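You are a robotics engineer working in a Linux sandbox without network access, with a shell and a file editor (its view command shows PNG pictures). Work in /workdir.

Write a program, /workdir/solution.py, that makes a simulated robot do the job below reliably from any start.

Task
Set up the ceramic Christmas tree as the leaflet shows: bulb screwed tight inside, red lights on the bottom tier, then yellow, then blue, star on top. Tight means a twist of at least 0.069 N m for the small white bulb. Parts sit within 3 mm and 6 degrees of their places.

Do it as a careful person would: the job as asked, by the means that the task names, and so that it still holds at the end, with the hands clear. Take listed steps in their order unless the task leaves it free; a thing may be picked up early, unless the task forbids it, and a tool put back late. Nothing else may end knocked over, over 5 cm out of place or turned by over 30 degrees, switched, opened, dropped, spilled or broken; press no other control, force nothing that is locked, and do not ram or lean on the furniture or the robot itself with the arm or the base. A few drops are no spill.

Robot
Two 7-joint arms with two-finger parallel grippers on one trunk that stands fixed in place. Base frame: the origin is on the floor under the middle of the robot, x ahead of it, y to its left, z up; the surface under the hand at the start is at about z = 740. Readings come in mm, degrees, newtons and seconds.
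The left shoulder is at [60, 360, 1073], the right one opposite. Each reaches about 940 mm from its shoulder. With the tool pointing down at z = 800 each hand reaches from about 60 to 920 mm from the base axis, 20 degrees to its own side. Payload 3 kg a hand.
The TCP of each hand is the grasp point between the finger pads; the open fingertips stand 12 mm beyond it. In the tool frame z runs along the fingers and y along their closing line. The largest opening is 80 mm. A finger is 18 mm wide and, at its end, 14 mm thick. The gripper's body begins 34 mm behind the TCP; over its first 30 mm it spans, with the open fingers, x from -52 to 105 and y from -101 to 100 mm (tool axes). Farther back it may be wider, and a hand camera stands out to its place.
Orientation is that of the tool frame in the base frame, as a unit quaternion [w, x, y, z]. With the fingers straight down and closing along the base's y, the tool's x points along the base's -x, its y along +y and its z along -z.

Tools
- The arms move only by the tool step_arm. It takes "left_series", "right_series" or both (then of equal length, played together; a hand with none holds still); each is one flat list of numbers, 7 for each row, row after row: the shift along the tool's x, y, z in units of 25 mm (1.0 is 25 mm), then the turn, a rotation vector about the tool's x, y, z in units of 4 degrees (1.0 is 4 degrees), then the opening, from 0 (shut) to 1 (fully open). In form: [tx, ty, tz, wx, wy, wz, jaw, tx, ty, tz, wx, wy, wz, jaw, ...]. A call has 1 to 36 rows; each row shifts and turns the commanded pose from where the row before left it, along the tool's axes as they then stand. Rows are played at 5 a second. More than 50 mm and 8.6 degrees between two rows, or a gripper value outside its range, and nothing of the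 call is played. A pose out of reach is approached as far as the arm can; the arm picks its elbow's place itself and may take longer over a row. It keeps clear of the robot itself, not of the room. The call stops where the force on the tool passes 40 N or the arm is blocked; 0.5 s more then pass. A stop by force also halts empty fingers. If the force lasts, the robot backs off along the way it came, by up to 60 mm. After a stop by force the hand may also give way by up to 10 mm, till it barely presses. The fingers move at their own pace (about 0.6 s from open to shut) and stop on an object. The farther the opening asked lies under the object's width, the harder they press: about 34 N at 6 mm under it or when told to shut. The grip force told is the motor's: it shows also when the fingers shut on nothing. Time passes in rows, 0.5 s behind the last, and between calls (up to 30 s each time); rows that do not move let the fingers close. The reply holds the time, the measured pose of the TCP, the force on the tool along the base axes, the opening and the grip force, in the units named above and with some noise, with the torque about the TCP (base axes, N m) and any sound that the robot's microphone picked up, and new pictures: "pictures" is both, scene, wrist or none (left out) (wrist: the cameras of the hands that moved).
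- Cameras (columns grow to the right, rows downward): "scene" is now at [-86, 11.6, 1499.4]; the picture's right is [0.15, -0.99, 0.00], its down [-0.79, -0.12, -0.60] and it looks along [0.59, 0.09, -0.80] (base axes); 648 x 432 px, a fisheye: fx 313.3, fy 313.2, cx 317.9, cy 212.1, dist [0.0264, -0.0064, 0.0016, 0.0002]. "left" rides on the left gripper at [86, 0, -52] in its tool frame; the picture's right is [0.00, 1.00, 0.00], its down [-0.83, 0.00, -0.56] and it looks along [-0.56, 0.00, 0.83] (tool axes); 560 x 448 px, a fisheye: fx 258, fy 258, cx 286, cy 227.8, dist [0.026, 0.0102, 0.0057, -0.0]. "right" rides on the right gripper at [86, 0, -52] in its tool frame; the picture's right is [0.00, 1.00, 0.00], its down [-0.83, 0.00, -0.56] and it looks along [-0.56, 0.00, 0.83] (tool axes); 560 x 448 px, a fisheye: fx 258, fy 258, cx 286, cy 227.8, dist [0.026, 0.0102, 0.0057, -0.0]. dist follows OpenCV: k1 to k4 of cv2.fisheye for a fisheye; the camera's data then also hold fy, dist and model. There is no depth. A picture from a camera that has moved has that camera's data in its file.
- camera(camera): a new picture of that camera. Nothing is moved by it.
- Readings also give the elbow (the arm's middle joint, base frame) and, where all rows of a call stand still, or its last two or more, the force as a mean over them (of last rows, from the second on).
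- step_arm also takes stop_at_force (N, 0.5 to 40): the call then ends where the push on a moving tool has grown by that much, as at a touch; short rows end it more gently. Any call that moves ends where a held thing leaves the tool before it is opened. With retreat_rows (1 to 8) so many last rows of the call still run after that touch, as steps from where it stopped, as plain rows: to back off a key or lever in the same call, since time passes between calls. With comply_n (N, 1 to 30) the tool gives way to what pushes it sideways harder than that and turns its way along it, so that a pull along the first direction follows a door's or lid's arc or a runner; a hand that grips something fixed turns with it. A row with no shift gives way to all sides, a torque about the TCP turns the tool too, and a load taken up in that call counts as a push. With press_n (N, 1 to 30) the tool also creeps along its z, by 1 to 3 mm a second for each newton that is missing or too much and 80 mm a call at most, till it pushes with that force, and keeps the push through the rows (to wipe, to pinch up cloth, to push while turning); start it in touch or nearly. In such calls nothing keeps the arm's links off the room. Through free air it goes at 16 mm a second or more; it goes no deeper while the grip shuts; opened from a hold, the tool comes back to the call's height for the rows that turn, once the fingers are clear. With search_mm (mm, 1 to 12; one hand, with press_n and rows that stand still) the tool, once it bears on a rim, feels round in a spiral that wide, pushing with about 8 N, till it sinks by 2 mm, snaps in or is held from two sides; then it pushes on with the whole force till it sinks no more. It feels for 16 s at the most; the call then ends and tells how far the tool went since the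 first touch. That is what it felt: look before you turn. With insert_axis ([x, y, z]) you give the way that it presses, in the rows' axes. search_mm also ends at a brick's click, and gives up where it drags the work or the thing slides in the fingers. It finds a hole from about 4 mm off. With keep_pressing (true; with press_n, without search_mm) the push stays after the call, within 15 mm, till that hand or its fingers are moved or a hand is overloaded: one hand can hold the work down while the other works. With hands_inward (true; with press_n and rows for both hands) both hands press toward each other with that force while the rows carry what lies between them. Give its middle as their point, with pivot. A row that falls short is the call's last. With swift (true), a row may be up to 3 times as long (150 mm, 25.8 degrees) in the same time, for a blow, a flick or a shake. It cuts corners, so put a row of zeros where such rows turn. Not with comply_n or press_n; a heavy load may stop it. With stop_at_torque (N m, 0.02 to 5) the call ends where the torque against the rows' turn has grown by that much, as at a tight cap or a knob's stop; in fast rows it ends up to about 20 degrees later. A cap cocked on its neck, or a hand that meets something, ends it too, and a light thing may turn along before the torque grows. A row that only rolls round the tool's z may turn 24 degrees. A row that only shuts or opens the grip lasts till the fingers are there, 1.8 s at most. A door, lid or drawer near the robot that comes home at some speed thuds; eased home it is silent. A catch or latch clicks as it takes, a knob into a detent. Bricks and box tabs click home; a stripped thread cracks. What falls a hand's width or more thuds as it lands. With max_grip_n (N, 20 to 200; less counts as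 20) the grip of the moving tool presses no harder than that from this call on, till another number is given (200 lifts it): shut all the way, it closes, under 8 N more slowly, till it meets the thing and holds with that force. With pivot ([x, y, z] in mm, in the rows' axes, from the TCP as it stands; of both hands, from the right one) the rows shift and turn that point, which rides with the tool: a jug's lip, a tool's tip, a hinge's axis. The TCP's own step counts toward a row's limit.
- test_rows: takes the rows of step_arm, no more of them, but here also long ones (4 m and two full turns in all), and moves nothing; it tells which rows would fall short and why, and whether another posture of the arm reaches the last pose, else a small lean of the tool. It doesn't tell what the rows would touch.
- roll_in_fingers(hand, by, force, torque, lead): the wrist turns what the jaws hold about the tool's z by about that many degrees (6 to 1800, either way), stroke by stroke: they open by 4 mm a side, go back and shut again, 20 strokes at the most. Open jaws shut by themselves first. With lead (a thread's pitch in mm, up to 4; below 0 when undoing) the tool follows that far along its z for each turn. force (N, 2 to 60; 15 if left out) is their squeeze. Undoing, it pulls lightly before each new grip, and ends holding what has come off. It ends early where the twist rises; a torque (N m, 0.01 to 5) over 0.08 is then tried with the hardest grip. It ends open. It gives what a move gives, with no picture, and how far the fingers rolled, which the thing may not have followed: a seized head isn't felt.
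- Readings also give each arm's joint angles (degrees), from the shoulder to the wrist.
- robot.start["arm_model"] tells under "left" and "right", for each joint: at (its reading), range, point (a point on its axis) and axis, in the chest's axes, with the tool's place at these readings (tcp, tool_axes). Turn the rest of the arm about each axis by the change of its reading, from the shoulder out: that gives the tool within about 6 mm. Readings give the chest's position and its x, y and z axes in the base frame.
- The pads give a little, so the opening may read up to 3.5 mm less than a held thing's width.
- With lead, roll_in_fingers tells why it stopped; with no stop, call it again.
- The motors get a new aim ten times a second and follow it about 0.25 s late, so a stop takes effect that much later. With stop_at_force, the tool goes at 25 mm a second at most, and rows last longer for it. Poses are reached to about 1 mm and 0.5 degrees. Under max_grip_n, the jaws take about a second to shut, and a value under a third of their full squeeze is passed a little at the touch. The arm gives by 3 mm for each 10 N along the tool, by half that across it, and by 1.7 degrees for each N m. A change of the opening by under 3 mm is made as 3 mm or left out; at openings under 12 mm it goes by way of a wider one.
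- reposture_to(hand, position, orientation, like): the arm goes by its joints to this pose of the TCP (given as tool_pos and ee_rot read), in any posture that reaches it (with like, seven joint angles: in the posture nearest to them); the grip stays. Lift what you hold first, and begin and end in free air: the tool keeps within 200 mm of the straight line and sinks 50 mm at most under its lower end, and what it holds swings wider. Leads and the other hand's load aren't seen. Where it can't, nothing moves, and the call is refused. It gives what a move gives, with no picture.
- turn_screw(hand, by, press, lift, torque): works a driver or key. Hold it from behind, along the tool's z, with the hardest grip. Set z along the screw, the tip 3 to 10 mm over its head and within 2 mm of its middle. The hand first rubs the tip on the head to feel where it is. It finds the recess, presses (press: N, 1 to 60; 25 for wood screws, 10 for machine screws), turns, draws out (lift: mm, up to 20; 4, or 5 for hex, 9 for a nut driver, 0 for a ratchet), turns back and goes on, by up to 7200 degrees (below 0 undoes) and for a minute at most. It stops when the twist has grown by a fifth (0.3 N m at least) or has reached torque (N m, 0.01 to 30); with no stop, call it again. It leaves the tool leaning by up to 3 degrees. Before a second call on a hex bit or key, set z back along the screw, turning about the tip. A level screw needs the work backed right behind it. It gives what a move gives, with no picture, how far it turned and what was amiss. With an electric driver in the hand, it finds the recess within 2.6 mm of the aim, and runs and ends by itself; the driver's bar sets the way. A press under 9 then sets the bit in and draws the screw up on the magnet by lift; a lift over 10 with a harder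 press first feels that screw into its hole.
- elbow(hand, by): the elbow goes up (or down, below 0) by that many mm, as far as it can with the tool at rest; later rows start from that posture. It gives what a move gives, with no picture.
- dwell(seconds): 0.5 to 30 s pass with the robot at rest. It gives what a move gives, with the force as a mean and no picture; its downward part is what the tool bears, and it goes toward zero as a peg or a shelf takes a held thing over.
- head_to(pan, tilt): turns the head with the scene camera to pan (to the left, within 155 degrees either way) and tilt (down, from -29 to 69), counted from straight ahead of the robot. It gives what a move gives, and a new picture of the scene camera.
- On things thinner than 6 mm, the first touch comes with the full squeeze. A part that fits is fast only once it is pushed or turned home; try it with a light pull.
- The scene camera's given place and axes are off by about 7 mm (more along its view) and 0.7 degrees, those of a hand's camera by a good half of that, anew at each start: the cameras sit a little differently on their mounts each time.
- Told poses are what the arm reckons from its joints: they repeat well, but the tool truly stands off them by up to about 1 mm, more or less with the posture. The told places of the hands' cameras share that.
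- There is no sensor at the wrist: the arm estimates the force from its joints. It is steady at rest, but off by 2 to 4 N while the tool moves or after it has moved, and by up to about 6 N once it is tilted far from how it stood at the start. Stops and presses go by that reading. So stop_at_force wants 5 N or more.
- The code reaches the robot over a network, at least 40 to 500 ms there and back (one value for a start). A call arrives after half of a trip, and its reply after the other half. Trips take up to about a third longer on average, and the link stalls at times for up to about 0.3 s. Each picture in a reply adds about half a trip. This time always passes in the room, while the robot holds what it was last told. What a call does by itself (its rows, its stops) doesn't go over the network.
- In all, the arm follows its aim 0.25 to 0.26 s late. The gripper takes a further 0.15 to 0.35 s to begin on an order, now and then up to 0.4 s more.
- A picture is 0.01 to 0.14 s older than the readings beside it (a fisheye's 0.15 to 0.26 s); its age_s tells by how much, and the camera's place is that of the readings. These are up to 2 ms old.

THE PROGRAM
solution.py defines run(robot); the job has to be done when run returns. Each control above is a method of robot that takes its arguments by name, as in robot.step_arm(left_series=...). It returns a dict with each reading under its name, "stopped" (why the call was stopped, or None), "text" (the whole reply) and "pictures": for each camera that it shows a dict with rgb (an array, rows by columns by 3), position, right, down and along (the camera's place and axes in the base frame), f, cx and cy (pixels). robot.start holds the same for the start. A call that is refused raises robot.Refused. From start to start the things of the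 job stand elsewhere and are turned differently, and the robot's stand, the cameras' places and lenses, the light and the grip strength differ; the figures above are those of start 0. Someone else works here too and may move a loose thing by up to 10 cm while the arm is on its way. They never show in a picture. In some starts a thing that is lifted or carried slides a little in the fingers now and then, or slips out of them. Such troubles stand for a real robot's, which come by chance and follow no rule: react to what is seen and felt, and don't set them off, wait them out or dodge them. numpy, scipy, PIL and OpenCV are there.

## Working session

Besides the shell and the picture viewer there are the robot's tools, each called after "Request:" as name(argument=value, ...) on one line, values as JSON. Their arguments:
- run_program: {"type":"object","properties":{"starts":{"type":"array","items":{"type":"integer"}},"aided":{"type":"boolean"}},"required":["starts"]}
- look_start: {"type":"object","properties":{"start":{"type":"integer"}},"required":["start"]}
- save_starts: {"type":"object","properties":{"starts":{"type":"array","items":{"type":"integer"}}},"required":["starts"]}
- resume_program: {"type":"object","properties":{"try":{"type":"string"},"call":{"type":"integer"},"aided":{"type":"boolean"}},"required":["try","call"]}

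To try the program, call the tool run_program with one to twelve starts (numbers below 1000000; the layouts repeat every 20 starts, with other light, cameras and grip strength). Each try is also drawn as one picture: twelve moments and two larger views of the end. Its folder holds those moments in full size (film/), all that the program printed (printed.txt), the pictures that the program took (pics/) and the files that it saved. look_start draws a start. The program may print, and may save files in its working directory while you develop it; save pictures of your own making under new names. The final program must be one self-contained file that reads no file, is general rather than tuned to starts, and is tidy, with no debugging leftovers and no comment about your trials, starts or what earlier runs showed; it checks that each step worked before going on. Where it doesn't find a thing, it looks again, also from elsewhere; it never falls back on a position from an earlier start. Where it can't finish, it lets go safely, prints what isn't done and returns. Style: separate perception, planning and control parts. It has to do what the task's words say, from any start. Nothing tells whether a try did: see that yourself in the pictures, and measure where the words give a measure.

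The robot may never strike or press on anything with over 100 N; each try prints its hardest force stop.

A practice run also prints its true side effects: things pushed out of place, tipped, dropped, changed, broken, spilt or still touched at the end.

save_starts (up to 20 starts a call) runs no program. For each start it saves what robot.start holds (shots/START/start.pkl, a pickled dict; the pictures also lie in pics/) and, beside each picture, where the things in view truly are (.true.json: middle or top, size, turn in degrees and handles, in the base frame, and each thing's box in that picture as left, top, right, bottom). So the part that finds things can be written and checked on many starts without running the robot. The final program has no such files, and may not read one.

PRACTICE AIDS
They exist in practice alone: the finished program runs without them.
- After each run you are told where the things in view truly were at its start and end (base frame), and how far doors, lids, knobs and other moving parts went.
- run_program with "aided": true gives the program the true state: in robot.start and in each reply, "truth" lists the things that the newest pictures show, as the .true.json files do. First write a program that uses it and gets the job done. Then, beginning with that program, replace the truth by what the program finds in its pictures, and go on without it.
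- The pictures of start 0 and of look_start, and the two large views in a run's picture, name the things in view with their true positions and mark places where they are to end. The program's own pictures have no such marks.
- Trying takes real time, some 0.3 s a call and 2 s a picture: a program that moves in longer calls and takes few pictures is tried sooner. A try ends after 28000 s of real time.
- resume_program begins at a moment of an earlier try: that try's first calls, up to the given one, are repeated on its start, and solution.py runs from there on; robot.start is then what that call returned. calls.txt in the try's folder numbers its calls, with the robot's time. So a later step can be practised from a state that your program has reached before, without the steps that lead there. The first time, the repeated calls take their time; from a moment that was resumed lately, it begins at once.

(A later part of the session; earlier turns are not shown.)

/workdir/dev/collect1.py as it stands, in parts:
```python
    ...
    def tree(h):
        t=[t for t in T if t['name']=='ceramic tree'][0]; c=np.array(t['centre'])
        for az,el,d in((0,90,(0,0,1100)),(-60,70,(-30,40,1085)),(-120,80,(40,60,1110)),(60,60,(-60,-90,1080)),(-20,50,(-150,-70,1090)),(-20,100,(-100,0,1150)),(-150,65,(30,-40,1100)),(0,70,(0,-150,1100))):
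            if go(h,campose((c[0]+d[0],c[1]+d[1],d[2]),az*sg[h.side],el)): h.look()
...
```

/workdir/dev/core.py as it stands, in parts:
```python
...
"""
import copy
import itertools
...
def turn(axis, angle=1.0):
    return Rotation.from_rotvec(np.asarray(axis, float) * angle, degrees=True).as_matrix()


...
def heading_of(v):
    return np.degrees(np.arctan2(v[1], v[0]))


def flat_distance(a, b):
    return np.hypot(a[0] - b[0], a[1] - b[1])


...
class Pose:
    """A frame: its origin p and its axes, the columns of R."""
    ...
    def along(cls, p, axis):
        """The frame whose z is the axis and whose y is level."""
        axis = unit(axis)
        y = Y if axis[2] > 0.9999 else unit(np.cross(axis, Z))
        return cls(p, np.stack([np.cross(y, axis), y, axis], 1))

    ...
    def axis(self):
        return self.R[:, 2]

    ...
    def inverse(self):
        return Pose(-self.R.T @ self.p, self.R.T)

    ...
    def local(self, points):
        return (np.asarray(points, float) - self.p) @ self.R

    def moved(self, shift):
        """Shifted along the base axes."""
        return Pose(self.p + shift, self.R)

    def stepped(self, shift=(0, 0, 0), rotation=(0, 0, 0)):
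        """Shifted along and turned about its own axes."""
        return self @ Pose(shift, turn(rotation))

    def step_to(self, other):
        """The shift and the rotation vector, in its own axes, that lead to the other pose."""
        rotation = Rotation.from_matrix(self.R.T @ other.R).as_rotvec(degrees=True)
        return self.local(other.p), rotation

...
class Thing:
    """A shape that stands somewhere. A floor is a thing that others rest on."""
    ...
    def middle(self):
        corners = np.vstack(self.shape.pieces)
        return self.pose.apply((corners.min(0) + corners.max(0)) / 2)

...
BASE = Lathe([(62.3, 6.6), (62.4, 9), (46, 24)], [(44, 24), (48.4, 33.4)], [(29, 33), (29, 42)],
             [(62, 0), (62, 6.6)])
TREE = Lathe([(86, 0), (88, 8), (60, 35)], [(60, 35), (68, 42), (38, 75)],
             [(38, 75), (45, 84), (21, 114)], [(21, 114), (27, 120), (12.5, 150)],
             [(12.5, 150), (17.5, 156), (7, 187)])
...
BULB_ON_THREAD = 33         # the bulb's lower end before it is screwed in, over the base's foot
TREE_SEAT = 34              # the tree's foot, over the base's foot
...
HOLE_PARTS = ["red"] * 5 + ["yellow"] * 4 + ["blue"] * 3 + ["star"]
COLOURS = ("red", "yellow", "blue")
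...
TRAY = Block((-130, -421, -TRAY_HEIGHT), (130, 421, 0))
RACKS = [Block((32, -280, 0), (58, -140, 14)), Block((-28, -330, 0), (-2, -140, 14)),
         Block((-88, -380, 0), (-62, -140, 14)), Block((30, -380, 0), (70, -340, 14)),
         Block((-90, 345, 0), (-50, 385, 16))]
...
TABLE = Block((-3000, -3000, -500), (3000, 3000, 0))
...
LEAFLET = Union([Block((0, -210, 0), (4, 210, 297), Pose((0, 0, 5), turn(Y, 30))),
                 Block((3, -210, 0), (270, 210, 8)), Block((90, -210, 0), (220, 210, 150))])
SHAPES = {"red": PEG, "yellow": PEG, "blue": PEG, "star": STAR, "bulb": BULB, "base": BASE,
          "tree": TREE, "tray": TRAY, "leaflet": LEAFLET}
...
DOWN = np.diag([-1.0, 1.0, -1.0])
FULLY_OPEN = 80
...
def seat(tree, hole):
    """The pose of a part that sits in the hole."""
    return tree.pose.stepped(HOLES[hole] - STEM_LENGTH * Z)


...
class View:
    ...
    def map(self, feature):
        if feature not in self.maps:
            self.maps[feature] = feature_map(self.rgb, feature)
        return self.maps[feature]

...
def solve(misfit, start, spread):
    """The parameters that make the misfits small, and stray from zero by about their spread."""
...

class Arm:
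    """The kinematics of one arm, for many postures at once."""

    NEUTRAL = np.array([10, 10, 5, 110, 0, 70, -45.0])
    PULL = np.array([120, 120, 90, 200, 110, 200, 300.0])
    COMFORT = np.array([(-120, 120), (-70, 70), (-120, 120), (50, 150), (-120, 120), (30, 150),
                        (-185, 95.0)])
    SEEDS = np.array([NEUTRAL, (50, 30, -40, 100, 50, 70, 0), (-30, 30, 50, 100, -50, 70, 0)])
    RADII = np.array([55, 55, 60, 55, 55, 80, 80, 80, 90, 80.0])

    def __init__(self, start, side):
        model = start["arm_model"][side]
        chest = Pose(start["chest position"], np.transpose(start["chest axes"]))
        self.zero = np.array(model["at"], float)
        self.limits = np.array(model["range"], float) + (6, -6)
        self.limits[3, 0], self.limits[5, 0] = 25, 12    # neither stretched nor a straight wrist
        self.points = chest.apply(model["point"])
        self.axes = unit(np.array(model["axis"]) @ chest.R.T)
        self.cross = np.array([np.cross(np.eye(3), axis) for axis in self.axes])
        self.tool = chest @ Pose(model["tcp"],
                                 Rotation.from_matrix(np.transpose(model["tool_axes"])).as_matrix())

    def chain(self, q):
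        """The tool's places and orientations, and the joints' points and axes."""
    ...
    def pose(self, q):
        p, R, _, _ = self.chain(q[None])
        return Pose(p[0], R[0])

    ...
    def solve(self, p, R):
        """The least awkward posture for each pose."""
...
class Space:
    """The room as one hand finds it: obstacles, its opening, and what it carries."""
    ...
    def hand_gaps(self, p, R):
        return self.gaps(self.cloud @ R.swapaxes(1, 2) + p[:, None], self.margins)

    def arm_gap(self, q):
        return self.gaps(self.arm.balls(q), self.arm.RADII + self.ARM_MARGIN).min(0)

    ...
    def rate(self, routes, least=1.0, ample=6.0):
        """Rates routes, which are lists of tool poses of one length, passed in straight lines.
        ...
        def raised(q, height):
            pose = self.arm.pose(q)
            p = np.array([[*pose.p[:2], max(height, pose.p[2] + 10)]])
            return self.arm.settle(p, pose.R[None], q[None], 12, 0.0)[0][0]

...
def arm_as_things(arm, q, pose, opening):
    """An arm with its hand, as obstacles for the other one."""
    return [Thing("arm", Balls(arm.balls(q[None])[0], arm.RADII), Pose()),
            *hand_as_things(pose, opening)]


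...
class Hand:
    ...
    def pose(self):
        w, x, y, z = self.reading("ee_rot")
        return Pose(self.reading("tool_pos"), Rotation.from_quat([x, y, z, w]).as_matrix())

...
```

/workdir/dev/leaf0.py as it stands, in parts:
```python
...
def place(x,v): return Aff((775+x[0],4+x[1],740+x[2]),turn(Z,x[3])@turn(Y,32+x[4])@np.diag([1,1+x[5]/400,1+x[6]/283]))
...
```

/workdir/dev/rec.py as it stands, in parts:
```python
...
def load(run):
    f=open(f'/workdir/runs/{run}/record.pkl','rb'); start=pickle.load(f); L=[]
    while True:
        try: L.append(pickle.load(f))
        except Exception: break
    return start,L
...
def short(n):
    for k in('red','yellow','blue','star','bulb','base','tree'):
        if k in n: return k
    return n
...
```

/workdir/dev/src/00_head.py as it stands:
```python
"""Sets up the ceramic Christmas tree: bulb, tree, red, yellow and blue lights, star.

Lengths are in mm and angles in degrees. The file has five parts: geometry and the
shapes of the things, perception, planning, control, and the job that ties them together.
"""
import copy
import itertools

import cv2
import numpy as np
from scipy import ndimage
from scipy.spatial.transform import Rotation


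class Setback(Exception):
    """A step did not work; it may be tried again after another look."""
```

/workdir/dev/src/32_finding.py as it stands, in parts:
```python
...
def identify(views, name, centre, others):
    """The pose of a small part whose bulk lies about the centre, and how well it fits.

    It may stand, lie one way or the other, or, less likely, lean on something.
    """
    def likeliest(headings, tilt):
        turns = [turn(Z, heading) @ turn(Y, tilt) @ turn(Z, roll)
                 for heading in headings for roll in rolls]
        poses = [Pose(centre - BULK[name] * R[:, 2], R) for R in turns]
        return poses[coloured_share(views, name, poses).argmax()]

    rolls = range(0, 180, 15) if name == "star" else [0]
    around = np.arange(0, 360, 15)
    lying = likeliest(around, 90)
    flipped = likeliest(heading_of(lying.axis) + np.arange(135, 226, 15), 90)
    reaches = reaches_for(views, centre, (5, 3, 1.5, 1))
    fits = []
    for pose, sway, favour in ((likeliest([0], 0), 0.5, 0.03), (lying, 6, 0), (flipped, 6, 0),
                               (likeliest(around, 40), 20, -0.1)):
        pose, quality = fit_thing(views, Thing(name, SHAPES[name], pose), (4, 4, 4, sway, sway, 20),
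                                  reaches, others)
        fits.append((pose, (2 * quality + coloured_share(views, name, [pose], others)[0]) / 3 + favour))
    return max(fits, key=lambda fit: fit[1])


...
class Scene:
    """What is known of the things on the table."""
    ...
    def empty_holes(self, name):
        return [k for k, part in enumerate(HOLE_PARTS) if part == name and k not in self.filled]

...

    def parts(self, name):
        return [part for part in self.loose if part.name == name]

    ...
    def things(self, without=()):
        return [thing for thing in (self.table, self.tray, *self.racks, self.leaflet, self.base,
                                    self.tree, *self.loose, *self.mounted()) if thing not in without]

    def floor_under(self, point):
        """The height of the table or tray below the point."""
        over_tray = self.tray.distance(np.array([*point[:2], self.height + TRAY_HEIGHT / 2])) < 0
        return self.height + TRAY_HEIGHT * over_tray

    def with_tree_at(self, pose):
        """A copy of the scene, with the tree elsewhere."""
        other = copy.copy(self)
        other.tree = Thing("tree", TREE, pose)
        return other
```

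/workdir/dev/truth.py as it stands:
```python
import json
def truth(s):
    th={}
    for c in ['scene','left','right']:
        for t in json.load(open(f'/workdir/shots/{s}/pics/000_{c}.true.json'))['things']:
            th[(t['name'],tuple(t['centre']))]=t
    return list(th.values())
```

```bash
cd /workdir/dev; sed -i 's/((likeliest(\[0\], 0), 0.5, 0.03)/((likeliest([0], 0), 2.5, 0.03)/' src/32_finding.py
cat > src/42_grips.py <<'E'
# ---- Grips, and the choice of hand, grip and hole

class Grip:
    """A way to hold a thing: its pose in the tool frame and its width between the pads.

    The pads meet its axis at the height, that depth beyond the TCP. With a positive slant its
    lower end turns toward the hand's camera.
    """

    def __init__(self, width, height, depth, slant=0, roll=0, swing=0):
        R = turn(Z, swing) @ turn(Y, slant) @ DOWN @ turn(Z, roll)
        self.pose = Pose(depth * Z - height * R[:, 2], R)
        self.width, self.opening = width, width + 9


PEG_GRIPS = [Grip(11.6, 20, depth, slant) for slant, depth in
             ((30, 8), (20, 8), (10, 8), (0, 8), (-80, 8.5), (-90, 7), (-70, 10), (-45, 8))]
GRIPS = {**dict.fromkeys(COLOURS, PEG_GRIPS),
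         "bulb": [Grip(21, 27, 6, slant) for slant in (-70, -80, -90, 30, 0, -45)],
         "star": [Grip(10, 33, 4, slant) for slant in (30, 15, 0, -30)]
         + [Grip(25, 22, 8, slant, roll=90) for slant in (-90, -80)],
         "tree": [Grip(35, 156, 0)],
         "base": [Grip(58, 39, 8)]}
END_TO_END = {**dict.fromkeys(COLOURS, [Grip(34, 17, 7, -90, swing=90)]),
              "bulb": [Grip(47, 24, 5, -90, swing=90)], "star": []}

# A way for a hand to a goal: the tool's pose there, and the posture where the approach begins.
Choice = collections.namedtuple("Choice", "score side goal roll tool posture")


def back(tool, distance, up=0):
    """The tool drawn back along its fingers, and raised."""
    return tool.stepped(-distance * Z).moved(up * Z)


def pick_route(tool):
    return [back(tool, *step) for step in
            ((110, 0), (60, 0), (35, 0), (15, 0), (0, 50), (0, 25), (0, 10), (0, 0))]


def put_route(tool):
    return [back(tool, *step) for step in
            ((50, 80), (35, 35), (15, 22), (0, 14), (35, 0), (15, 0), (0, 0))]


def tool_for(goal, roll, hold):
    """The tool's pose when what it holds is at the goal, rolled about its own axis."""
    return goal.stepped(rotation=roll * Z) @ hold.inverse()


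class Planner:
    """Chooses among the ways to take and to place things, with the other arm at rest."""

    AMPLE = -1.5        # a score that needs no bettering

    def __init__(self, arms, scene):
        self.arms, self.scene = arms, scene

    def space(self, side, opening, without=(), load=None):
        other = self.arms[OTHER_SIDE[side]]
        resting = arm_as_things(other, other.rest, other.pose(other.rest), FULLY_OPEN)
        return Space(self.arms[side], self.scene.things(without) + resting, opening, load)

    def choose(self, side, space, goals, rolls, hold, route, least, allowed):
        """The best way to have the hold at one of the goals, which are poses by any key."""
        options = [(key, roll, tool_for(goal, roll, hold))
                   for key, goal in goals.items() for roll in rolls]
        options = [option for option in options if allowed(option[2])]
        if not options:
            return None
        scores, postures = space.rate([route(tool) for _, _, tool in options], least)
        scores -= [10 * abs(tool.R[2, 1]) for _, _, tool in options]
        best = scores.argmax()
        return (Choice(scores[best], side, *options[best], postures[best])
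                if np.isfinite(scores[best]) else None)

    def pick(self, side, thing, grip, least=1.5, near=None):
        """The best way to grip the thing from above; with near, only ways close to that pose."""
        def allowed(tool):
            return tool.axis[2] < -0.65 and (
                near is None or np.linalg.norm(near.step_to(tool)[1]) < 25)

        if thing.name == "star":
            goal, rolls = thing.pose, (0, 180)
        else:
            goal, rolls = Pose.along(thing.pose.p, thing.pose.axis), range(0, 360, 15)
        return self.choose(side, self.space(side, grip.opening, [thing]), {thing: goal}, rolls,
                           grip.pose, pick_route, least, allowed)

    def put(self, side, name, grip, hold=None, least=1.5):
        """The best way to set a small part into a place that is meant for it."""
        rolls = (0, 180) if name == "star" else range(0, 360, 15)
        return self.choose(side, self.space(side, grip.opening), self.scene.places(name), rolls,
                           hold or grip.pose, put_route, least, lambda tool: True)

    def picks(self, part, grips, least):
        """All ways to take the part, each with its grip."""
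        for grip, side in itertools.product(grips, self.arms):
            if pick := self.pick(side, part, grip, least):
                yield pick, grip

    def direct(self, picks):
        """Of the ways to take parts, the best one after which the part can be put in its place."""
        best, puts = (-np.inf, None), {}
        for pick, grip in picks:
            if (pick.side, grip) not in puts:
                puts[pick.side, grip] = self.put(pick.side, pick.goal.name, grip)
            if put := puts[pick.side, grip]:
                rank = GRIPS[pick.goal.name].index(grip)
                if pick.score + put.score - rank / 4 > best[0]:
                    best = (pick.score + put.score - rank / 4, (pick, grip))
                if best[0] > 2 * self.AMPLE:
                    break
        return best[1]

    def tree_turn(self, picks):
        """An angle by which to turn the tree so that one of the picks can be put in, or None."""
        kinds = {(pick.side, grip): pick.goal.name for pick, grip in picks}
        best = (-np.inf, None)
        for (side, grip), name in kinds.items():
            for angle in sorted(range(-165, 181, 15), key=abs)[1:]:
                turned = self.scene.with_tree_at(self.scene.tree.pose.stepped(rotation=angle * Z))
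                put = Planner(self.arms, turned).put(side, name, grip, least=2)
                if put and put.score - abs(angle) / 200 > best[0]:
                    best = (put.score - abs(angle) / 200, angle)
                if best[0] > self.AMPLE:
                    return best[1]
        return best[1]
E
python3 - <<'E'
f='/workdir/dev/src/00_head.py'; s=open(f).read()
s=s.replace('import copy','import collections\nimport copy'); open(f,'w').write(s)
f='/workdir/dev/src/40_planning.py'; s=open(f).read()
s=s.replace('''class Arm:
''','''SIDES = {"left": 1, "right": -1}
OTHER_SIDE = {"left": "right", "right": "left"}


class Arm:
''')
s=s.replace('''                                 Rotation.from_matrix(np.transpose(model["tool_axes"])).as_matrix())
''','''                                 Rotation.from_matrix(np.transpose(model["tool_axes"])).as_matrix())
        self.rest = self.solve(np.array([(330, SIDES[side] * 520, 1150)]), DOWN[None])[0][0]
''')
open(f,'w').write(s)
f='/workdir/dev/src/32_finding.py'; s=open(f).read()
s=s.replace('''    def parts(self, name):''','''    def places(self, name):
        """The poses at which a part of that name is to be let go, by the numbers of the holes."""
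        if name == "bulb":
            return {None: self.base.pose.stepped(BULB_ON_THREAD * Z)}
        return {k: seat(self.tree, k).stepped(2 * Z) for k in self.empty_holes(name)}

    def parts(self, name):''')
open(f,'w').write(s)
E
cat > synth.py <<'E'
from rec import *; import core as C,time
from core import *
ST=pickle.load(open('/workdir/shots/0/start.pkl','rb'))
ARMS={s:Arm(ST,s) for s in SIDES}
HEAD={(1,'red'):-9,(2,'red'):178,(3,'red'):-15,(10,'yellow'):172,(11,'blue'):-13,(12,'yellow'):-153,(13,'red'):0,(14,'blue'):179,(17,'red'):26,(17,'blue'):18,
      (0,'bulb'):-133,(1,'bulb'):-3,(2,'bulb'):-46,(3,'bulb'):-166,(6,'bulb'):-35,(10,'bulb'):56,(11,'bulb'):-142,(12,'bulb'):100,(13,'bulb'):135,(14,'bulb'):44,(16,'bulb'):85,(17,'bulb'):-98}
def scene(s,rng=None):
    rng=rng or np.random.default_rng(s)
    T=truth(s); g=lambda n:[t for t in T if short(t['name'])==n]; star=g('star')[0]
    S=Scene.__new__(Scene)
    tt=Pose((*star['centre'][:2],752),turn(Z,star['yaw']+90))@Pose((-50,360,-3))
    S.tray=Thing('tray',TRAY,tt,True); S.table=Thing('table',TABLE,tt.stepped(-9*Z),True); S.racks=[Thing('rack',r,tt) for r in RACKS]
    S.leaflet=Thing('leaflet',LEAFLET,tt.stepped((160,0,-9))); S.bulb_in=False; S.filled=set()
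    b=g('base')[0]; S.base=Thing('base',BASE,Pose((*b['centre'][:2],749))); t=g('tree')[0]; S.tree=Thing('tree',TREE,Pose((*t['centre'][:2],749),turn(Z,t['yaw'])))
    S.loose=[]
    for t in T:
        n=short(t['name'])
        if n in('base','tree'): continue
        c=np.array(t['centre']); L={'bulb':47,'star':56}.get(n,34)
        if t['tilt']<20: R=turn(Z,t['yaw']); c[2]=t['foot_top_z'][0]+L/2
        else:
            R=turn(Z,HEAD.get((s,n),rng.uniform(-180,180)))@turn(Y,t['tilt']); fl=S.floor_under(c); r=10.5 if n=='bulb' else 5.8
            if t['tilt']<95: c[2]=(749 if c[2]-r>744.5 else 740)+r
        S.loose.append(Thing(n,SHAPES[n],Pose(c-L/2*R[:,2],R)))
    return S
E
cat > t_plan.py <<'E'
from synth import *
for s in map(int,sys.argv[1:]):
    S=scene(s); P=Planner(ARMS,S); t0=time.time(); out='%2d'%s
    if s==6: S.base.pose.p[0]+=40
    def do(name):
        global out
        for _ in range(3):
            parts=sorted(S.parts(name),key=lambda p:-p.pose.tilt)
            picks=[];plan=None
            for part in parts:
                it=P.picks(part,GRIPS[name],1.5); a,b=itertools.tee(it)
                if plan:=P.direct(a): break
                picks+=list(b)
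            if plan:
                pick,grip=plan; put=P.put(pick.side,name,grip)
                out+=' %s%s%d(%.0f,%.0f)'%(name[0],pick.side[0].upper(),GRIPS[name].index(grip),-pick.score,-put.score)
                S.loose.remove(pick.goal)
                if name=='bulb': S.bulb_in=True
                else: S.filled.add(put.goal)
                return
            ang=P.tree_turn(picks) if name!='bulb' else None
            if ang is None:
                out+=' !%s(%d picks,d%.0f,t%.0f)'%(name,len(picks),flat_distance(parts[0].middle,S.base.pose.p),parts[0].pose.tilt); S.loose.remove(parts[0]); return
            out+=' T%d'%ang; S.tree.pose=S.tree.pose.stepped(rotation=ang*Z)
    do('bulb'); S.tree.pose.p=S.base.pose.p+TREE_SEAT*Z
    for n in HOLE_PARTS: do(n)
    print(out,'%.0fs'%(time.time()-t0),flush=True)
E
./build.sh collect1.py; (python3 t_plan.py 0 1 2 3 4 5 6 7 8 9 > o1.txt 2>&1 &) ; python3 t_plan.py 10 11 12 13 14 15 16 17 18 19 > o2.txt 2>&1; sleep 10; cat o1.txt o2.txt
```

```text
1355 ../solution.py
 0 bR0(2,0) rL7(1,1) rR7(1,1) rR7(5,2) rL0(1,3) rR0(0,5) yL7(3,0) yL0(1,1) yR1(0,3) !yellow(0 picks,d165,t0) bL0(1,1) bL0(1,2) !blue(0 picks,d155,t0) sR0(0,1) 13s
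 1 bL0(0,0) rR7(0,1) rL7(1,1) !red(2 picks,d167,t90) !red(2 picks,d139,t0) !red(2 picks,d204,t0) yL7(1,0) yR1(0,3) yL0(1,2) !yellow(0 picks,d109,t0) bL0(1,1) bR0(4,1) !blue(0 picks,d140,t0) sR0(0,0) 18s
 2 !bulb(0 picks,d357,t90) rR0(0,3) rL7(0,1) !red(4 picks,d415,t90) !red(3 picks,d83,t0) !red(3 picks,d167,t0) yL0(2,1) yR1(0,3) yL1(1,3) yR0(2,1) bL0(1,1) !blue(0 picks,d165,t0) !blue(0 picks,d109,t0) sL0(0,0) 24s
 3 !bulb(0 picks,d166,t90) rL7(5,1) rR7(0,2) rR1(0,4) rL7(1,2) !red(0 picks,d303,t90) yL0(1,1) yR0(1,1) yL0(0,2) yR1(0,3) bL0(1,2) bR0(1,1) bL0(1,4) sL0(1,0) 10s
 4 !bulb(0 picks,d93,t90) rR0(1,3) rR1(0,4) rR1(0,5) rL0(0,3) T-60 rR0(1,3) yR0(2,1) yR0(0,2) yR0(1,3) !yellow(1 picks,d164,t0) bR0(1,1) bL0(2,1) !blue(3 picks,d269,t0) sR0(0,0) 18s
 5 bL0(1,0) rL7(4,1) rL1(0,4) rR0(1,3) rR1(1,4) rL7(1,1) yR5(0,5) yL0(1,1) yR1(1,3) yR0(0,3) bL0(0,1) bR0(0,3) bR0(0,5) sR0(0,0) 12s
 6 bL0(2,0) rR0(1,3) rR1(0,4) rR7(0,2) rL0(1,3) rL7(1,2) yR1(0,3) yR7(1,0) yL1(1,3) yL7(0,0) bL7(1,0) bR0(0,1) bR0(0,2) sR0(0,0) 14s
 7 !bulb(0 picks,d136,t90) rR1(0,3) rL7(1,1) rR1(0,5) rR7(0,2) rL0(1,3) yL0(1,1) yR0(0,1) yR0(1,2) yR0(0,2) bL7(2,0) bR0(1,1) bR0(2,2) sL0(1,0) 12s
 8 !bulb(0 picks,d332,t90) rR0(0,3) rR1(0,4) rL1(1,4) rL7(1,2) T75 rL0(1,2) yL0(1,1) yR0(0,1) yL0(1,1) !yellow(0 picks,d197,t90) bR0(5,1) bL0(2,1) bL7(1,1) sR0(0,0) 16s
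 9 bL0(2,1) rR6(1,3) rL0(2,3) rR7(1,1) T-75 rR0(0,3) T-75 rL7(1,1) yR1(3,3) yL0(1,2) yL1(0,3) T105 yL0(1,1) bR0(0,1) bL0(0,1) T90 bL0(0,1) sL0(0,0) 40s
10 bL0(0,1) rR7(0,1) rR7(0,2) rR1(0,4) T30 rL7(0,1) T75 rL0(1,2) yL0(1,1) yL0(1,1) yR1(2,3) !yellow(0 picks,d192,t90) bL0(1,1) bL0(1,1) T-30 bR7(5,0) sR0(0,0) 34s
11 !bulb(2 picks,d423,t90) rL1(0,3) rL7(5,1) rR1(1,4) rR7(0,1) rL1(1,5) yL1(1,3) yR0(0,1) yR0(0,2) yL0(1,2) bR7(4,0) bR0(0,3) !blue(0 picks,d266,t90) sR0(0,0) 11s
12 !bulb(2 picks,d206,t90) rL7(1,1) rR0(0,4) rL7(1,3) T-30 rR0(0,3) T-75 rR0(0,2) yL6(4,1) yL0(1,1) yL0(1,2) yL1(1,6) bL7(3,0) bL0(0,2) bL0(1,5) T45 sR0(0,1) 35s
13 bL0(1,1) rL0(0,3) rR0(2,3) rR7(0,1) rR1(0,4) !red(3 picks,d227,t90) yL0(1,1) yR0(0,1) yL0(2,1) yR0(0,2) bL0(1,1) bR0(0,1) bR0(0,1) sR0(0,0) 14s
14 !bulb(0 picks,d414,t90) rR0(0,2) rR1(1,4) rL7(2,1) rR7(0,1) rR7(0,2) yR1(1,3) yL0(1,1) yL0(1,1) yR0(0,3) bL4(2,2) bR0(5,1) bL7(2,0) sR0(0,1) 11s
15 !bulb(3 picks,d281,t88) rL1(0,4) rR1(2,3) rL1(0,4) rR7(0,2) !red(0 picks,d96,t0) yR5(1,5) yL0(2,1) yR1(0,3) yL1(2,3) bL7(1,0) bR0(2,1) bR7(5,1) sL0(1,0) 15s
16 bL0(0,1) rL1(4,4) rR1(4,4) rL7(0,1) T-45 rR0(0,3) T-75 rL7(1,1) yL0(2,1) yR0(2,1) yR0(1,1) T75 yL1(1,3) bL0(1,1) bR0(0,1) T60 bL0(1,1) sL0(0,0) 43s
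17 !bulb(0 picks,d380,t90) rL4(0,5) rR7(0,1) rR7(1,1) rR7(2,2) rR1(2,4) yR0(2,1) yR0(0,1) yL0(1,2) yR1(0,4) bL0(0,1) !blue(3 picks,d244,t102) !blue(3 picks,d192,t0) sR0(0,0) 12s
18 !bulb(1 picks,d396,t90) rL1(1,4) rR0(0,3) rR7(0,1) !red(1 picks,d335,t90) !red(1 picks,d136,t0) yR0(1,1) yR0(5,2) yL1(1,3) yR0(0,3) bL0(1,1) bR7(0,0) !blue(0 picks,d128,t0) sR0(0,0) 14s
19 !bulb(4 picks,d190,t90) rL7(1,1) rL0(0,3) rR1(5,4) rR1(0,5) rL7(1,1) yL1(4,3) yR0(0,1) yL1(1,4) yR7(1,0) bL0(0,1) bL7(2,0) !blue(3 picks,d194,t0) sR0(0,0) 15s
```

```bash
cd /workdir/dev; cat > d4.py <<'E'
from synth import *
print(ARMS['left'].limits.T, ARMS['right'].limits.T)
def why(S,part,grip,side,rolls=range(0,360,15)):
    P=Planner(ARMS,S); goal=Pose.along(part.pose.p,part.pose.axis); out=[]
    for roll in rolls:
        tool=tool_for(goal,roll,grip.pose)
        if tool.axis[2]>-0.65: continue
        sp=P.space(side,grip.opening,[part]); r=pick_route(tool); p=np.array([x.p for x in r]); R=np.array([x.R for x in r]); worst=(99,'')
        for t in sp.things:
            s2=Space(sp.arm,[t],grip.opening); g=s2.hand_gaps(p,R).min(0); k=g.argmin()
            v=g[k]+(1.2 if t.floor else 0)
            if v<worst[0]: worst=(v,t.name[:4]+str(k))
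        if worst[0]<1.5: out.append('%d:%s%+.0f'%(roll,worst[1],worst[0]))
        else:
            q,c=sp.arm.solve(p,R); out.append('%d:IK%s,arm%.0f'%(roll,np.round(c[[0,-1]],0),sp.arm_gap(q).min()))
    print(' ',side[0],' '.join(out))
for s in (2,3,4,7):
    S=scene(s); b=S.parts('bulb')[0]; print(s,b.middle.round(),heading_of(b.pose.axis).round(),S.tree.pose.p)
    for g in (0,2):
        for side in SIDES: why(S,b,GRIPS['bulb'][g],side,(0,180))
S=scene(0); S.tree.pose.p=S.base.pose.p+34*Z; S.filled=set(range(5))
for p in S.loose:
    if abs(flat_distance(p.middle,S.base.pose.p)-165)<1.5 or abs(flat_distance(p.middle,S.base.pose.p)-155)<1.5:
        print(p.name,p.middle.round(),S.tray.pose.local(p.middle).round()); why(S,p,PEG_GRIPS[0],'right'); why(S,p,PEG_GRIPS[3],'right')
E
python3 d4.py
```

```text
[[-158.  -93. -158.   25. -158.   12. -203.]
 [ 158.   93.  158.  168.  158.  173.  113.]] [[-158.  -93. -158.   25. -158.   12. -203.]
 [ 158.   93.  158.  168.  158.  173.  113.]]
2 [742. 558. 760.] -46.0 [596. 429. 749.]
  l 0:IK[2. 2.],arm-28
  r 0:IK[inf inf],arm30
  l 0:IK[1. 1.],arm-10
  r 0:IK[inf inf],arm30
3 [648. 273. 760.] -166.0 [501. 330. 749.]
  l 0:tree7-1
  r 0:tree7-1
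  l 0:IK[0. 0.],arm-1
  r 0:IK[inf inf],arm30
4 [628.  97. 760.] 160.0 [666. 292. 749.]
  l 0:base7-1
  r 0:base7-1
  l 0:base7-0
  r 0:base7-0
7 [452. 241. 760.] 45.0 [567. 358. 749.]
  l 0:tree7-33
  r 0:tree7-33
  l 0:tree7+1
  r 0:tree7+1
yellow [717.   1. 766.] [127. -29.  17.]
  r 0:tree1-50 15:tree1-40 30:tree6-18 45:tree0-17 60:tree7-24 75:tree7-19 90:tree7-13 105:leaf2-7 120:leaf2-17 135:leaf0-21 150:leaf1-31 165:leaf1-43 180:leaf1-45 195:leaf1-43 210:leaf1-31 225:leaf0-21 240:leaf2-17 255:leaf2-7 270:tree7-8 285:tree7-17 300:tree7-23 315:tree7-20 330:tree0-19 345:tree2-30
  r 0:tree7-5 15:tree7-6 30:leaf7-3 45:leaf6-6 60:leaf3-6 75:tree7-11 90:tree7-8 105:tree7-10 120:tree7-8 135:leaf6-6 150:leaf6-5 165:leaf6-6 180:leaf6-6 195:leaf6-6 210:leaf6-5 225:leaf6-6 240:leaf3-6 255:tree7-11 270:tree7-8 285:tree7-10 300:tree7-8 315:leaf6-6 330:leaf7-3 345:tree7-4
blue [ 456. -140.  757.] [-134. -170.    8.]
  r 0:IK[inf  3.],arm30 15:IK[inf  3.],arm30 30:IK[inf  4.],arm30 45:blue7+0 60:red7-0 75:IK[1. 1.],arm30 90:red7-1 105:rack7-3 120:rack7-11 135:rack7-11 150:tree7-18 165:tree7-22 180:tree2-28 195:tree0-22 210:tree3-21 225:tree1-44 240:tree1-49 255:tree2-25 270:tree0-15 285:tree2-27 300:tree6-23 315:tree7-18 330:tree7-11 345:IK[inf  3.],arm30
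  r 0:red7-2 15:IK[0. 1.],arm30 30:IK[0. 1.],arm30 45:IK[0. 1.],arm30 60:IK[0. 1.],arm30 75:IK[0. 1.],arm30 90:IK[0. 1.],arm30 105:yell7-0 120:tree7-11 135:tree7-15 150:tree7-14 165:tree7-14 180:red7-2 195:IK[0. 1.],arm30 210:tree7-4 225:tree7-12 240:tree7-11 255:tree7-7 270:IK[2. 1.],arm30 285:yell7-0 300:tree7-11 315:tree7-15 330:tree7-14 345:tree7-14
blue [701. -48. 766.] [111. -78.  17.]
  r 0:tree1-39 15:tree6-18 30:tree1-27 45:tree3-31 60:tree7-23 75:tree7-16 90:leaf5-6 105:leaf3-6 120:leaf2-6 135:leaf0-10 150:leaf0-26 165:leaf0-30 180:leaf0-30 195:leaf0-30 210:leaf0-26 225:leaf0-10 240:red7-8 255:tree7-17 270:tree7-23 285:tree7-31 300:tree1-26 315:tree5-18 330:tree1-40 345:tree1-46
  r 0:tree7-13 15:tree7-1 30:IK[0. 0.],arm-11 45:tree7-13 60:tree7-18 75:tree7-15 90:tree7-18 105:tree7-12 120:leaf7-6 135:leaf7-4 150:leaf7-3 165:leaf7-6 180:leaf7-5 195:leaf7-6 210:leaf7-3 225:tree7-13 240:tree7-18 255:tree7-15 270:tree7-18 285:tree7-12 300:leaf7-6 315:leaf7-4 330:tree7-13 345:tree7-13
```

```bash
cd /workdir/dev; cat > d5.py <<'E'
from synth import *
def why(S,name,grip,side):
    P=Planner(ARMS,S); out=[]
    for roll in range(0,360,15):
        S.tree.pose=Pose(S.tree.pose.p,turn(Z,roll+90))
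        goal=seat(S.tree,0).stepped(2*Z); best=None
        for dr in range(0,360,15):
            tool=tool_for(goal,dr,grip.pose)
            if abs(((heading_of(-tool.axis)-roll)+180)%360-180)<1: break
        sp=P.space(side,grip.opening); r=put_route(tool); p=np.array([x.p for x in r]); R=np.array([x.R for x in r]); worst=(99,'')
        for t in sp.things:
            s2=Space(sp.arm,[t],grip.opening); g=s2.hand_gaps(p,R).min(0); k=g.argmin()
            v=g[k]+(1.2 if t.floor else 0)
            if v<worst[0]: worst=(v,t.name[:4]+str(k))
        q,c=sp.arm.solve(p,R); 
        w2=min((Space(sp.arm,[t],20).arm_gap(q).min(),t.name[:4]) for t in sp.things)
        out.append('%d:%s%+.0f/%.0f/%s%+.0f'%(roll,worst[1],worst[0],c[[0,-1]].max(),w2[1],w2[0]) if np.isfinite(c[[0,-1]].max()) else '-')
    print(' ',side[0],' '.join(out))
for s in (1,13):
    S=scene(s); S.tree.pose.p=S.base.pose.p+34*Z; print(s,S.base.pose.p)
    for g in (4,6):
        for side in SIDES: why(S,'red',PEG_GRIPS[g],side)
E
python3 d5.py
```

```text
1 [591. 110. 749.]
  l - - - - 60:leaf6-6/1/leaf-14 75:tree6+2/1/arm+30 90:tree6+2/1/bulb+16 105:tree6+2/1/arm+30 120:tree6+2/1/arm+30 135:tree6+2/4/arm+30 - - 180:tree6+2/3/arm+30 195:tree6+2/1/arm+30 210:tree6+2/1/red+29 225:rack6+1/1/red+3 240:rack6+1/1/red-8 255:rack6+1/1/yell+2 - - - - - -
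  r - - - - - - - - - 135:tree6+2/1/arm+30 150:blue6-4/1/arm+30 165:blue6-4/1/arm+30 180:tree6+2/1/arm+30 195:tree6+2/3/arm+30 - - 240:rack6+1/4/red-8 255:rack6+1/1/yell+2 270:red4-6/1/yell-8 285:star4-5/1/star-23 300:leaf4-5/1/star-2 - - -
  l - - - 45:leaf4-20/1/leaf-54 60:leaf4-3/0/leaf+9 75:tree6+4/0/arm+30 90:tree6+4/1/arm+30 105:tree6+4/1/arm+30 120:tree6+4/1/arm+30 135:tree6+4/5/arm+30 - - 180:tree6+4/3/arm+30 195:tree6+4/1/arm+30 210:tree6+4/1/arm+30 225:tree6+4/1/red+27 240:tree6+4/1/red+22 255:tree6+4/1/arm+30 - - - - - -
  r - - - - - - - - - 135:tree6+4/1/arm+30 150:blue6+4/1/arm+30 165:blue6+4/1/arm+30 180:tree6+4/1/arm+30 195:tree6+4/3/arm+30 - - 240:tree6+4/5/red+22 255:tree6+4/1/arm+30 270:tree6+4/1/yell+15 285:tree6+4/1/star+8 300:blue6-0/1/yell+18 - - -
13 [629. -27. 749.]
  l - - - - 60:leaf1-15/1/leaf-41 75:leaf4-6/1/blue+17 90:tree6+2/1/arm+30 105:tree6+2/1/arm+30 120:tree6+2/2/red+24 - - 165:red5-6/5/red+28 180:yell5-3/2/yell+22 195:tree6+2/1/arm+30 210:rack6+1/1/yell+12 225:yell4-1/1/yell-5 - - - - - - - -
  r - - - - - - - - 120:tree6+2/1/red+24 135:red4-3/1/red-1 150:red5-6/1/red+3 165:red5-6/1/red+28 180:yell5-3/2/yell+22 195:tree6+2/7/arm+30 - 225:yell4-1/7/yell-5 240:rack6+1/2/red+1 255:star5+1/1/red-4 270:star4-4/1/star-25 285:leaf5-1/1/yell-19 300:leaf5-6/1/yell+3 - - -
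  l - - - - 60:leaf4-13/1/leaf-19 75:tree6+4/1/arm+30 90:tree6+4/1/arm+30 105:tree6+4/1/arm+30 120:tree6+4/2/arm+30 - - 165:red6-2/5/arm+30 180:tree6+4/1/arm+30 195:tree6+4/1/arm+30 210:tree6+4/1/yell+28 225:tree6+4/1/yell+15 240:tree6+4/1/yell+23 - - - - - - -
  r - - - - - - - - 120:tree6+4/1/arm+30 135:tree6+4/1/red+18 150:red6-2/1/red+21 165:red6-2/1/arm+30 180:tree6+4/2/arm+30 195:tree6+4/7/arm+30 - 225:tree6+4/7/yell+15 240:tree6+4/2/yell+23 255:tree6+4/1/red+20 270:tree6+4/1/star+9 285:tree6+4/1/yell+10 300:leaf3-6/1/yell+24 - - -
```

```bash
cd /workdir; grep -h -i -E "twist|rolled|stroke" runs/0*/printed.txt | cut -c1-420 | head -20; grep -h -i -E "stopped" runs/0*/printed.txt | cut -c1-250 | sort | uniq -c | sort -rn | head; python3 - <<'E'
import sys; sys.path.insert(0,'/workdir/dev')
from rec import *
st,L=load('015_start22'); r=L[7][2]; print(r.keys()); print(r['text'][:1500]); print(r['truth'][:1])
E
```

```text
    ['time: 137.1', 'right_tool_pos: [551.9, -7.0, 804.0]', 'right_contact_force: [-0.8, 1.2, 1.2]', 'right_mean force: [-1.18, 0.88, 1.29]', 'right_ft_torque: [-0.09, -0.11, -0.09]', 'right_grip_width: 31.8', 'right_finger_force: 0.1', 'fingers rolled: 1040.0', 'strokes: 7']
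    ['time: 158.3', 'right_tool_pos: [551.8, -6.8, 803.6]', 'right_contact_force: [0.0, -0.6, 0.0]', 'right_mean force: [0.04, -0.49, -0.08]', 'right_ft_torque: [0.03, -0.1, -0.03]', 'right_grip_width: 31.8', 'right_finger_force: 0.1', 'fingers rolled: 22.0', 'strokes: 2', 'stopped: the twist at the wrist rose to the torque asked for']
    ['time: 170.5', 'right_tool_pos: [551.7, -6.8, 803.6]', 'right_contact_force: [-0.6, -1.6, -1.6]', 'right_mean force: [-0.52, -1.54, -1.55]', 'right_ft_torque: [0.33, 0.01, -0.09]', 'right_grip_width: 31.8', 'right_finger_force: 0.0', 'fingers rolled: 2.0', 'strokes: 2', 'stopped: the twist at the wrist rose to the torque asked for']
    ['time: 182.7', 'right_tool_pos: [551.6, -7.0, 803.5]', 'right_contact_force: [0.2, 1.6, 1.3]', 'right_mean force: [0.09, 1.66, 1.34]', 'right_ft_torque: [-0.15, -0.02, -0.24]', 'right_grip_width: 31.8', 'right_finger_force: 0.1', 'fingers rolled: 2.0', 'strokes: 2', 'stopped: the twist at the wrist rose to the torque asked for']
    ['time: 195.2', 'right_tool_pos: [551.6, -6.9, 803.5]', 'right_contact_force: [-0.9, -0.5, -2.0]', 'right_mean force: [-0.82, -0.39, -1.85]', 'right_ft_torque: [0.02, -0.09, -0.03]', 'right_grip_width: 32.2', 'right_finger_force: 0.0', 'fingers rolled: 2.0', 'strokes: 2', 'stopped: the twist at the wrist rose to the torque asked for']
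      1 {'stopped': None, 'text': 'every row is in reach', 'every row is in reach': '', 'pictures': {}}
      1 dict_keys(['stopped', 'text', 'time', 'left_tool_pos', 'left_ee_rot', 'left_contact_force', 'left_ft_torque', 'left_grip_width', 'left_finger_force', 'left_joint angles', 'left_elbow', 'right_tool_pos', 'right_ee_rot', 'right_contact_force', 'right_f
      1 STOP stopped in row 6 (left hand): the force on the tool changed by as much as was asked; the commanded pose now lies on the row's line, as far along as the tool got
      1 STOP stopped in row 16 (left hand): the force on the tool changed by as much as was asked; the commanded pose now lies on the row's line, as far along as the tool got
      1 STOP stopped in row 10 (left hand): the force on the tool changed by as much as was asked; the commanded pose now lies on the row's line, as far along as the tool got
      1     ['time: 60.5', 'left_tool_pos: [548.3, -7.3, 811.4]', 'left_contact_force: [-0.4, 1.3, -2.8]', 'left_ft_torque: [-0.32, -0.2, -0.04]', 'left_grip_width: 19.6', 'left_finger_force: 20.1', "stopped in row 10 (left hand): the force on the tool chang
      1     ['time: 197.1', 'left_tool_pos: [552.0, -6.7, 939.0]', 'left_contact_force: [0.2, -1.0, -2.9]', 'left_ft_torque: [0.05, -0.19, 0.02]', 'left_grip_width: 34.4', 'left_finger_force: 33.7', "stopped in row 16 (left hand): the force on the tool chang
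      1     ['time: 195.2', 'right_tool_pos: [551.6, -6.9, 803.5]', 'right_contact_force: [-0.9, -0.5, -2.0]', 'right_mean force: [-0.82, -0.39, -1.85]', 'right_ft_torque: [0.02, -0.09, -0.03]', 'right_grip_width: 32.2', 'right_finger_force: 0.0', 'fingers r
      1     ['time: 182.7', 'right_tool_pos: [551.6, -7.0, 803.5]', 'right_contact_force: [0.2, 1.6, 1.3]', 'right_mean force: [0.09, 1.66, 1.34]', 'right_ft_torque: [-0.15, -0.02, -0.24]', 'right_grip_width: 31.8', 'right_finger_force: 0.1', 'fingers rolled
      1     ['time: 170.5', 'right_tool_pos: [551.7, -6.8, 803.6]', 'right_contact_force: [-0.6, -1.6, -1.6]', 'right_mean force: [-0.52, -1.54, -1.55]', 'right_ft_torque: [0.33, 0.01, -0.09]', 'right_grip_width: 31.8', 'right_finger_force: 0.0', 'fingers ro
dict_keys(['stopped', 'text', 'time', 'left_tool_pos', 'left_ee_rot', 'left_contact_force', 'left_mean force', 'left_ft_torque', 'left_grip_width', 'left_finger_force', 'left_joint angles', 'left_elbow', 'right_tool_pos', 'right_ee_rot', 'right_contact_force', 'right_mean force', 'right_ft_torque', 'right_grip_width', 'right_finger_force', 'right_joint angles', 'right_elbow', "left joints allow a turn about the tool's z of", 'chest position', 'chest axes', 'head pan, tilt', 'truth', 'pictures'])
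time: 13.3
left_tool_pos: [339.2, 199.9, 1029.4]
left_ee_rot: [-0.495, 0.001, 0.869, 0.0]
left_contact_force: [2.2, 4.7, 2.8]
left_mean force: [2.22, 4.77, 2.86]
left_ft_torque: [-0.19, -0.1, 0.36]
left_grip_width: 49.8
left_finger_force: 0.0
left_joint angles: [10.5, 0.9, 7.9, 128.5, 16.4, 108.0, 14.8]
left_elbow: [142.9, 332.9, 1388.1]
right_tool_pos: [329.9, -520.1, 1149.8]
right_ee_rot: [0.001, -0.001, 1.0, -0.001]
right_contact_force: [3.7, -1.6, 0.3]
right_mean force: [3.87, -1.46, 0.23]
right_ft_torque: [0.38, 0.13, 0.06]
right_grip_width: 80.0
right_finger_force: 0.1
right_joint angles: [-17.0, -46.3, -10.4, 146.9, -7.7, 78.9, -22.8]
right_elbow: [-109.0, -324.0, 1350.0]
left joints allow a turn about the tool's z of: [220.0, -100.0]
chest position: [-0.1, 0.1, 1072.9]
chest axes: [[1.0, 0.0, 0.0], [0.0, 1.0, 0.0], [0.0, 0.0, 1.0]]
head pan, tilt: [2.3, 37.1]
[{'name': 'tree base', 'centre': [659.0, 211.0, 770.0], 'size': [124.0, 124.0, 42.0], 'yaw': -91.0, 'tilt': 0, 'foot_top_z': [749.0, 791.0]}]
```

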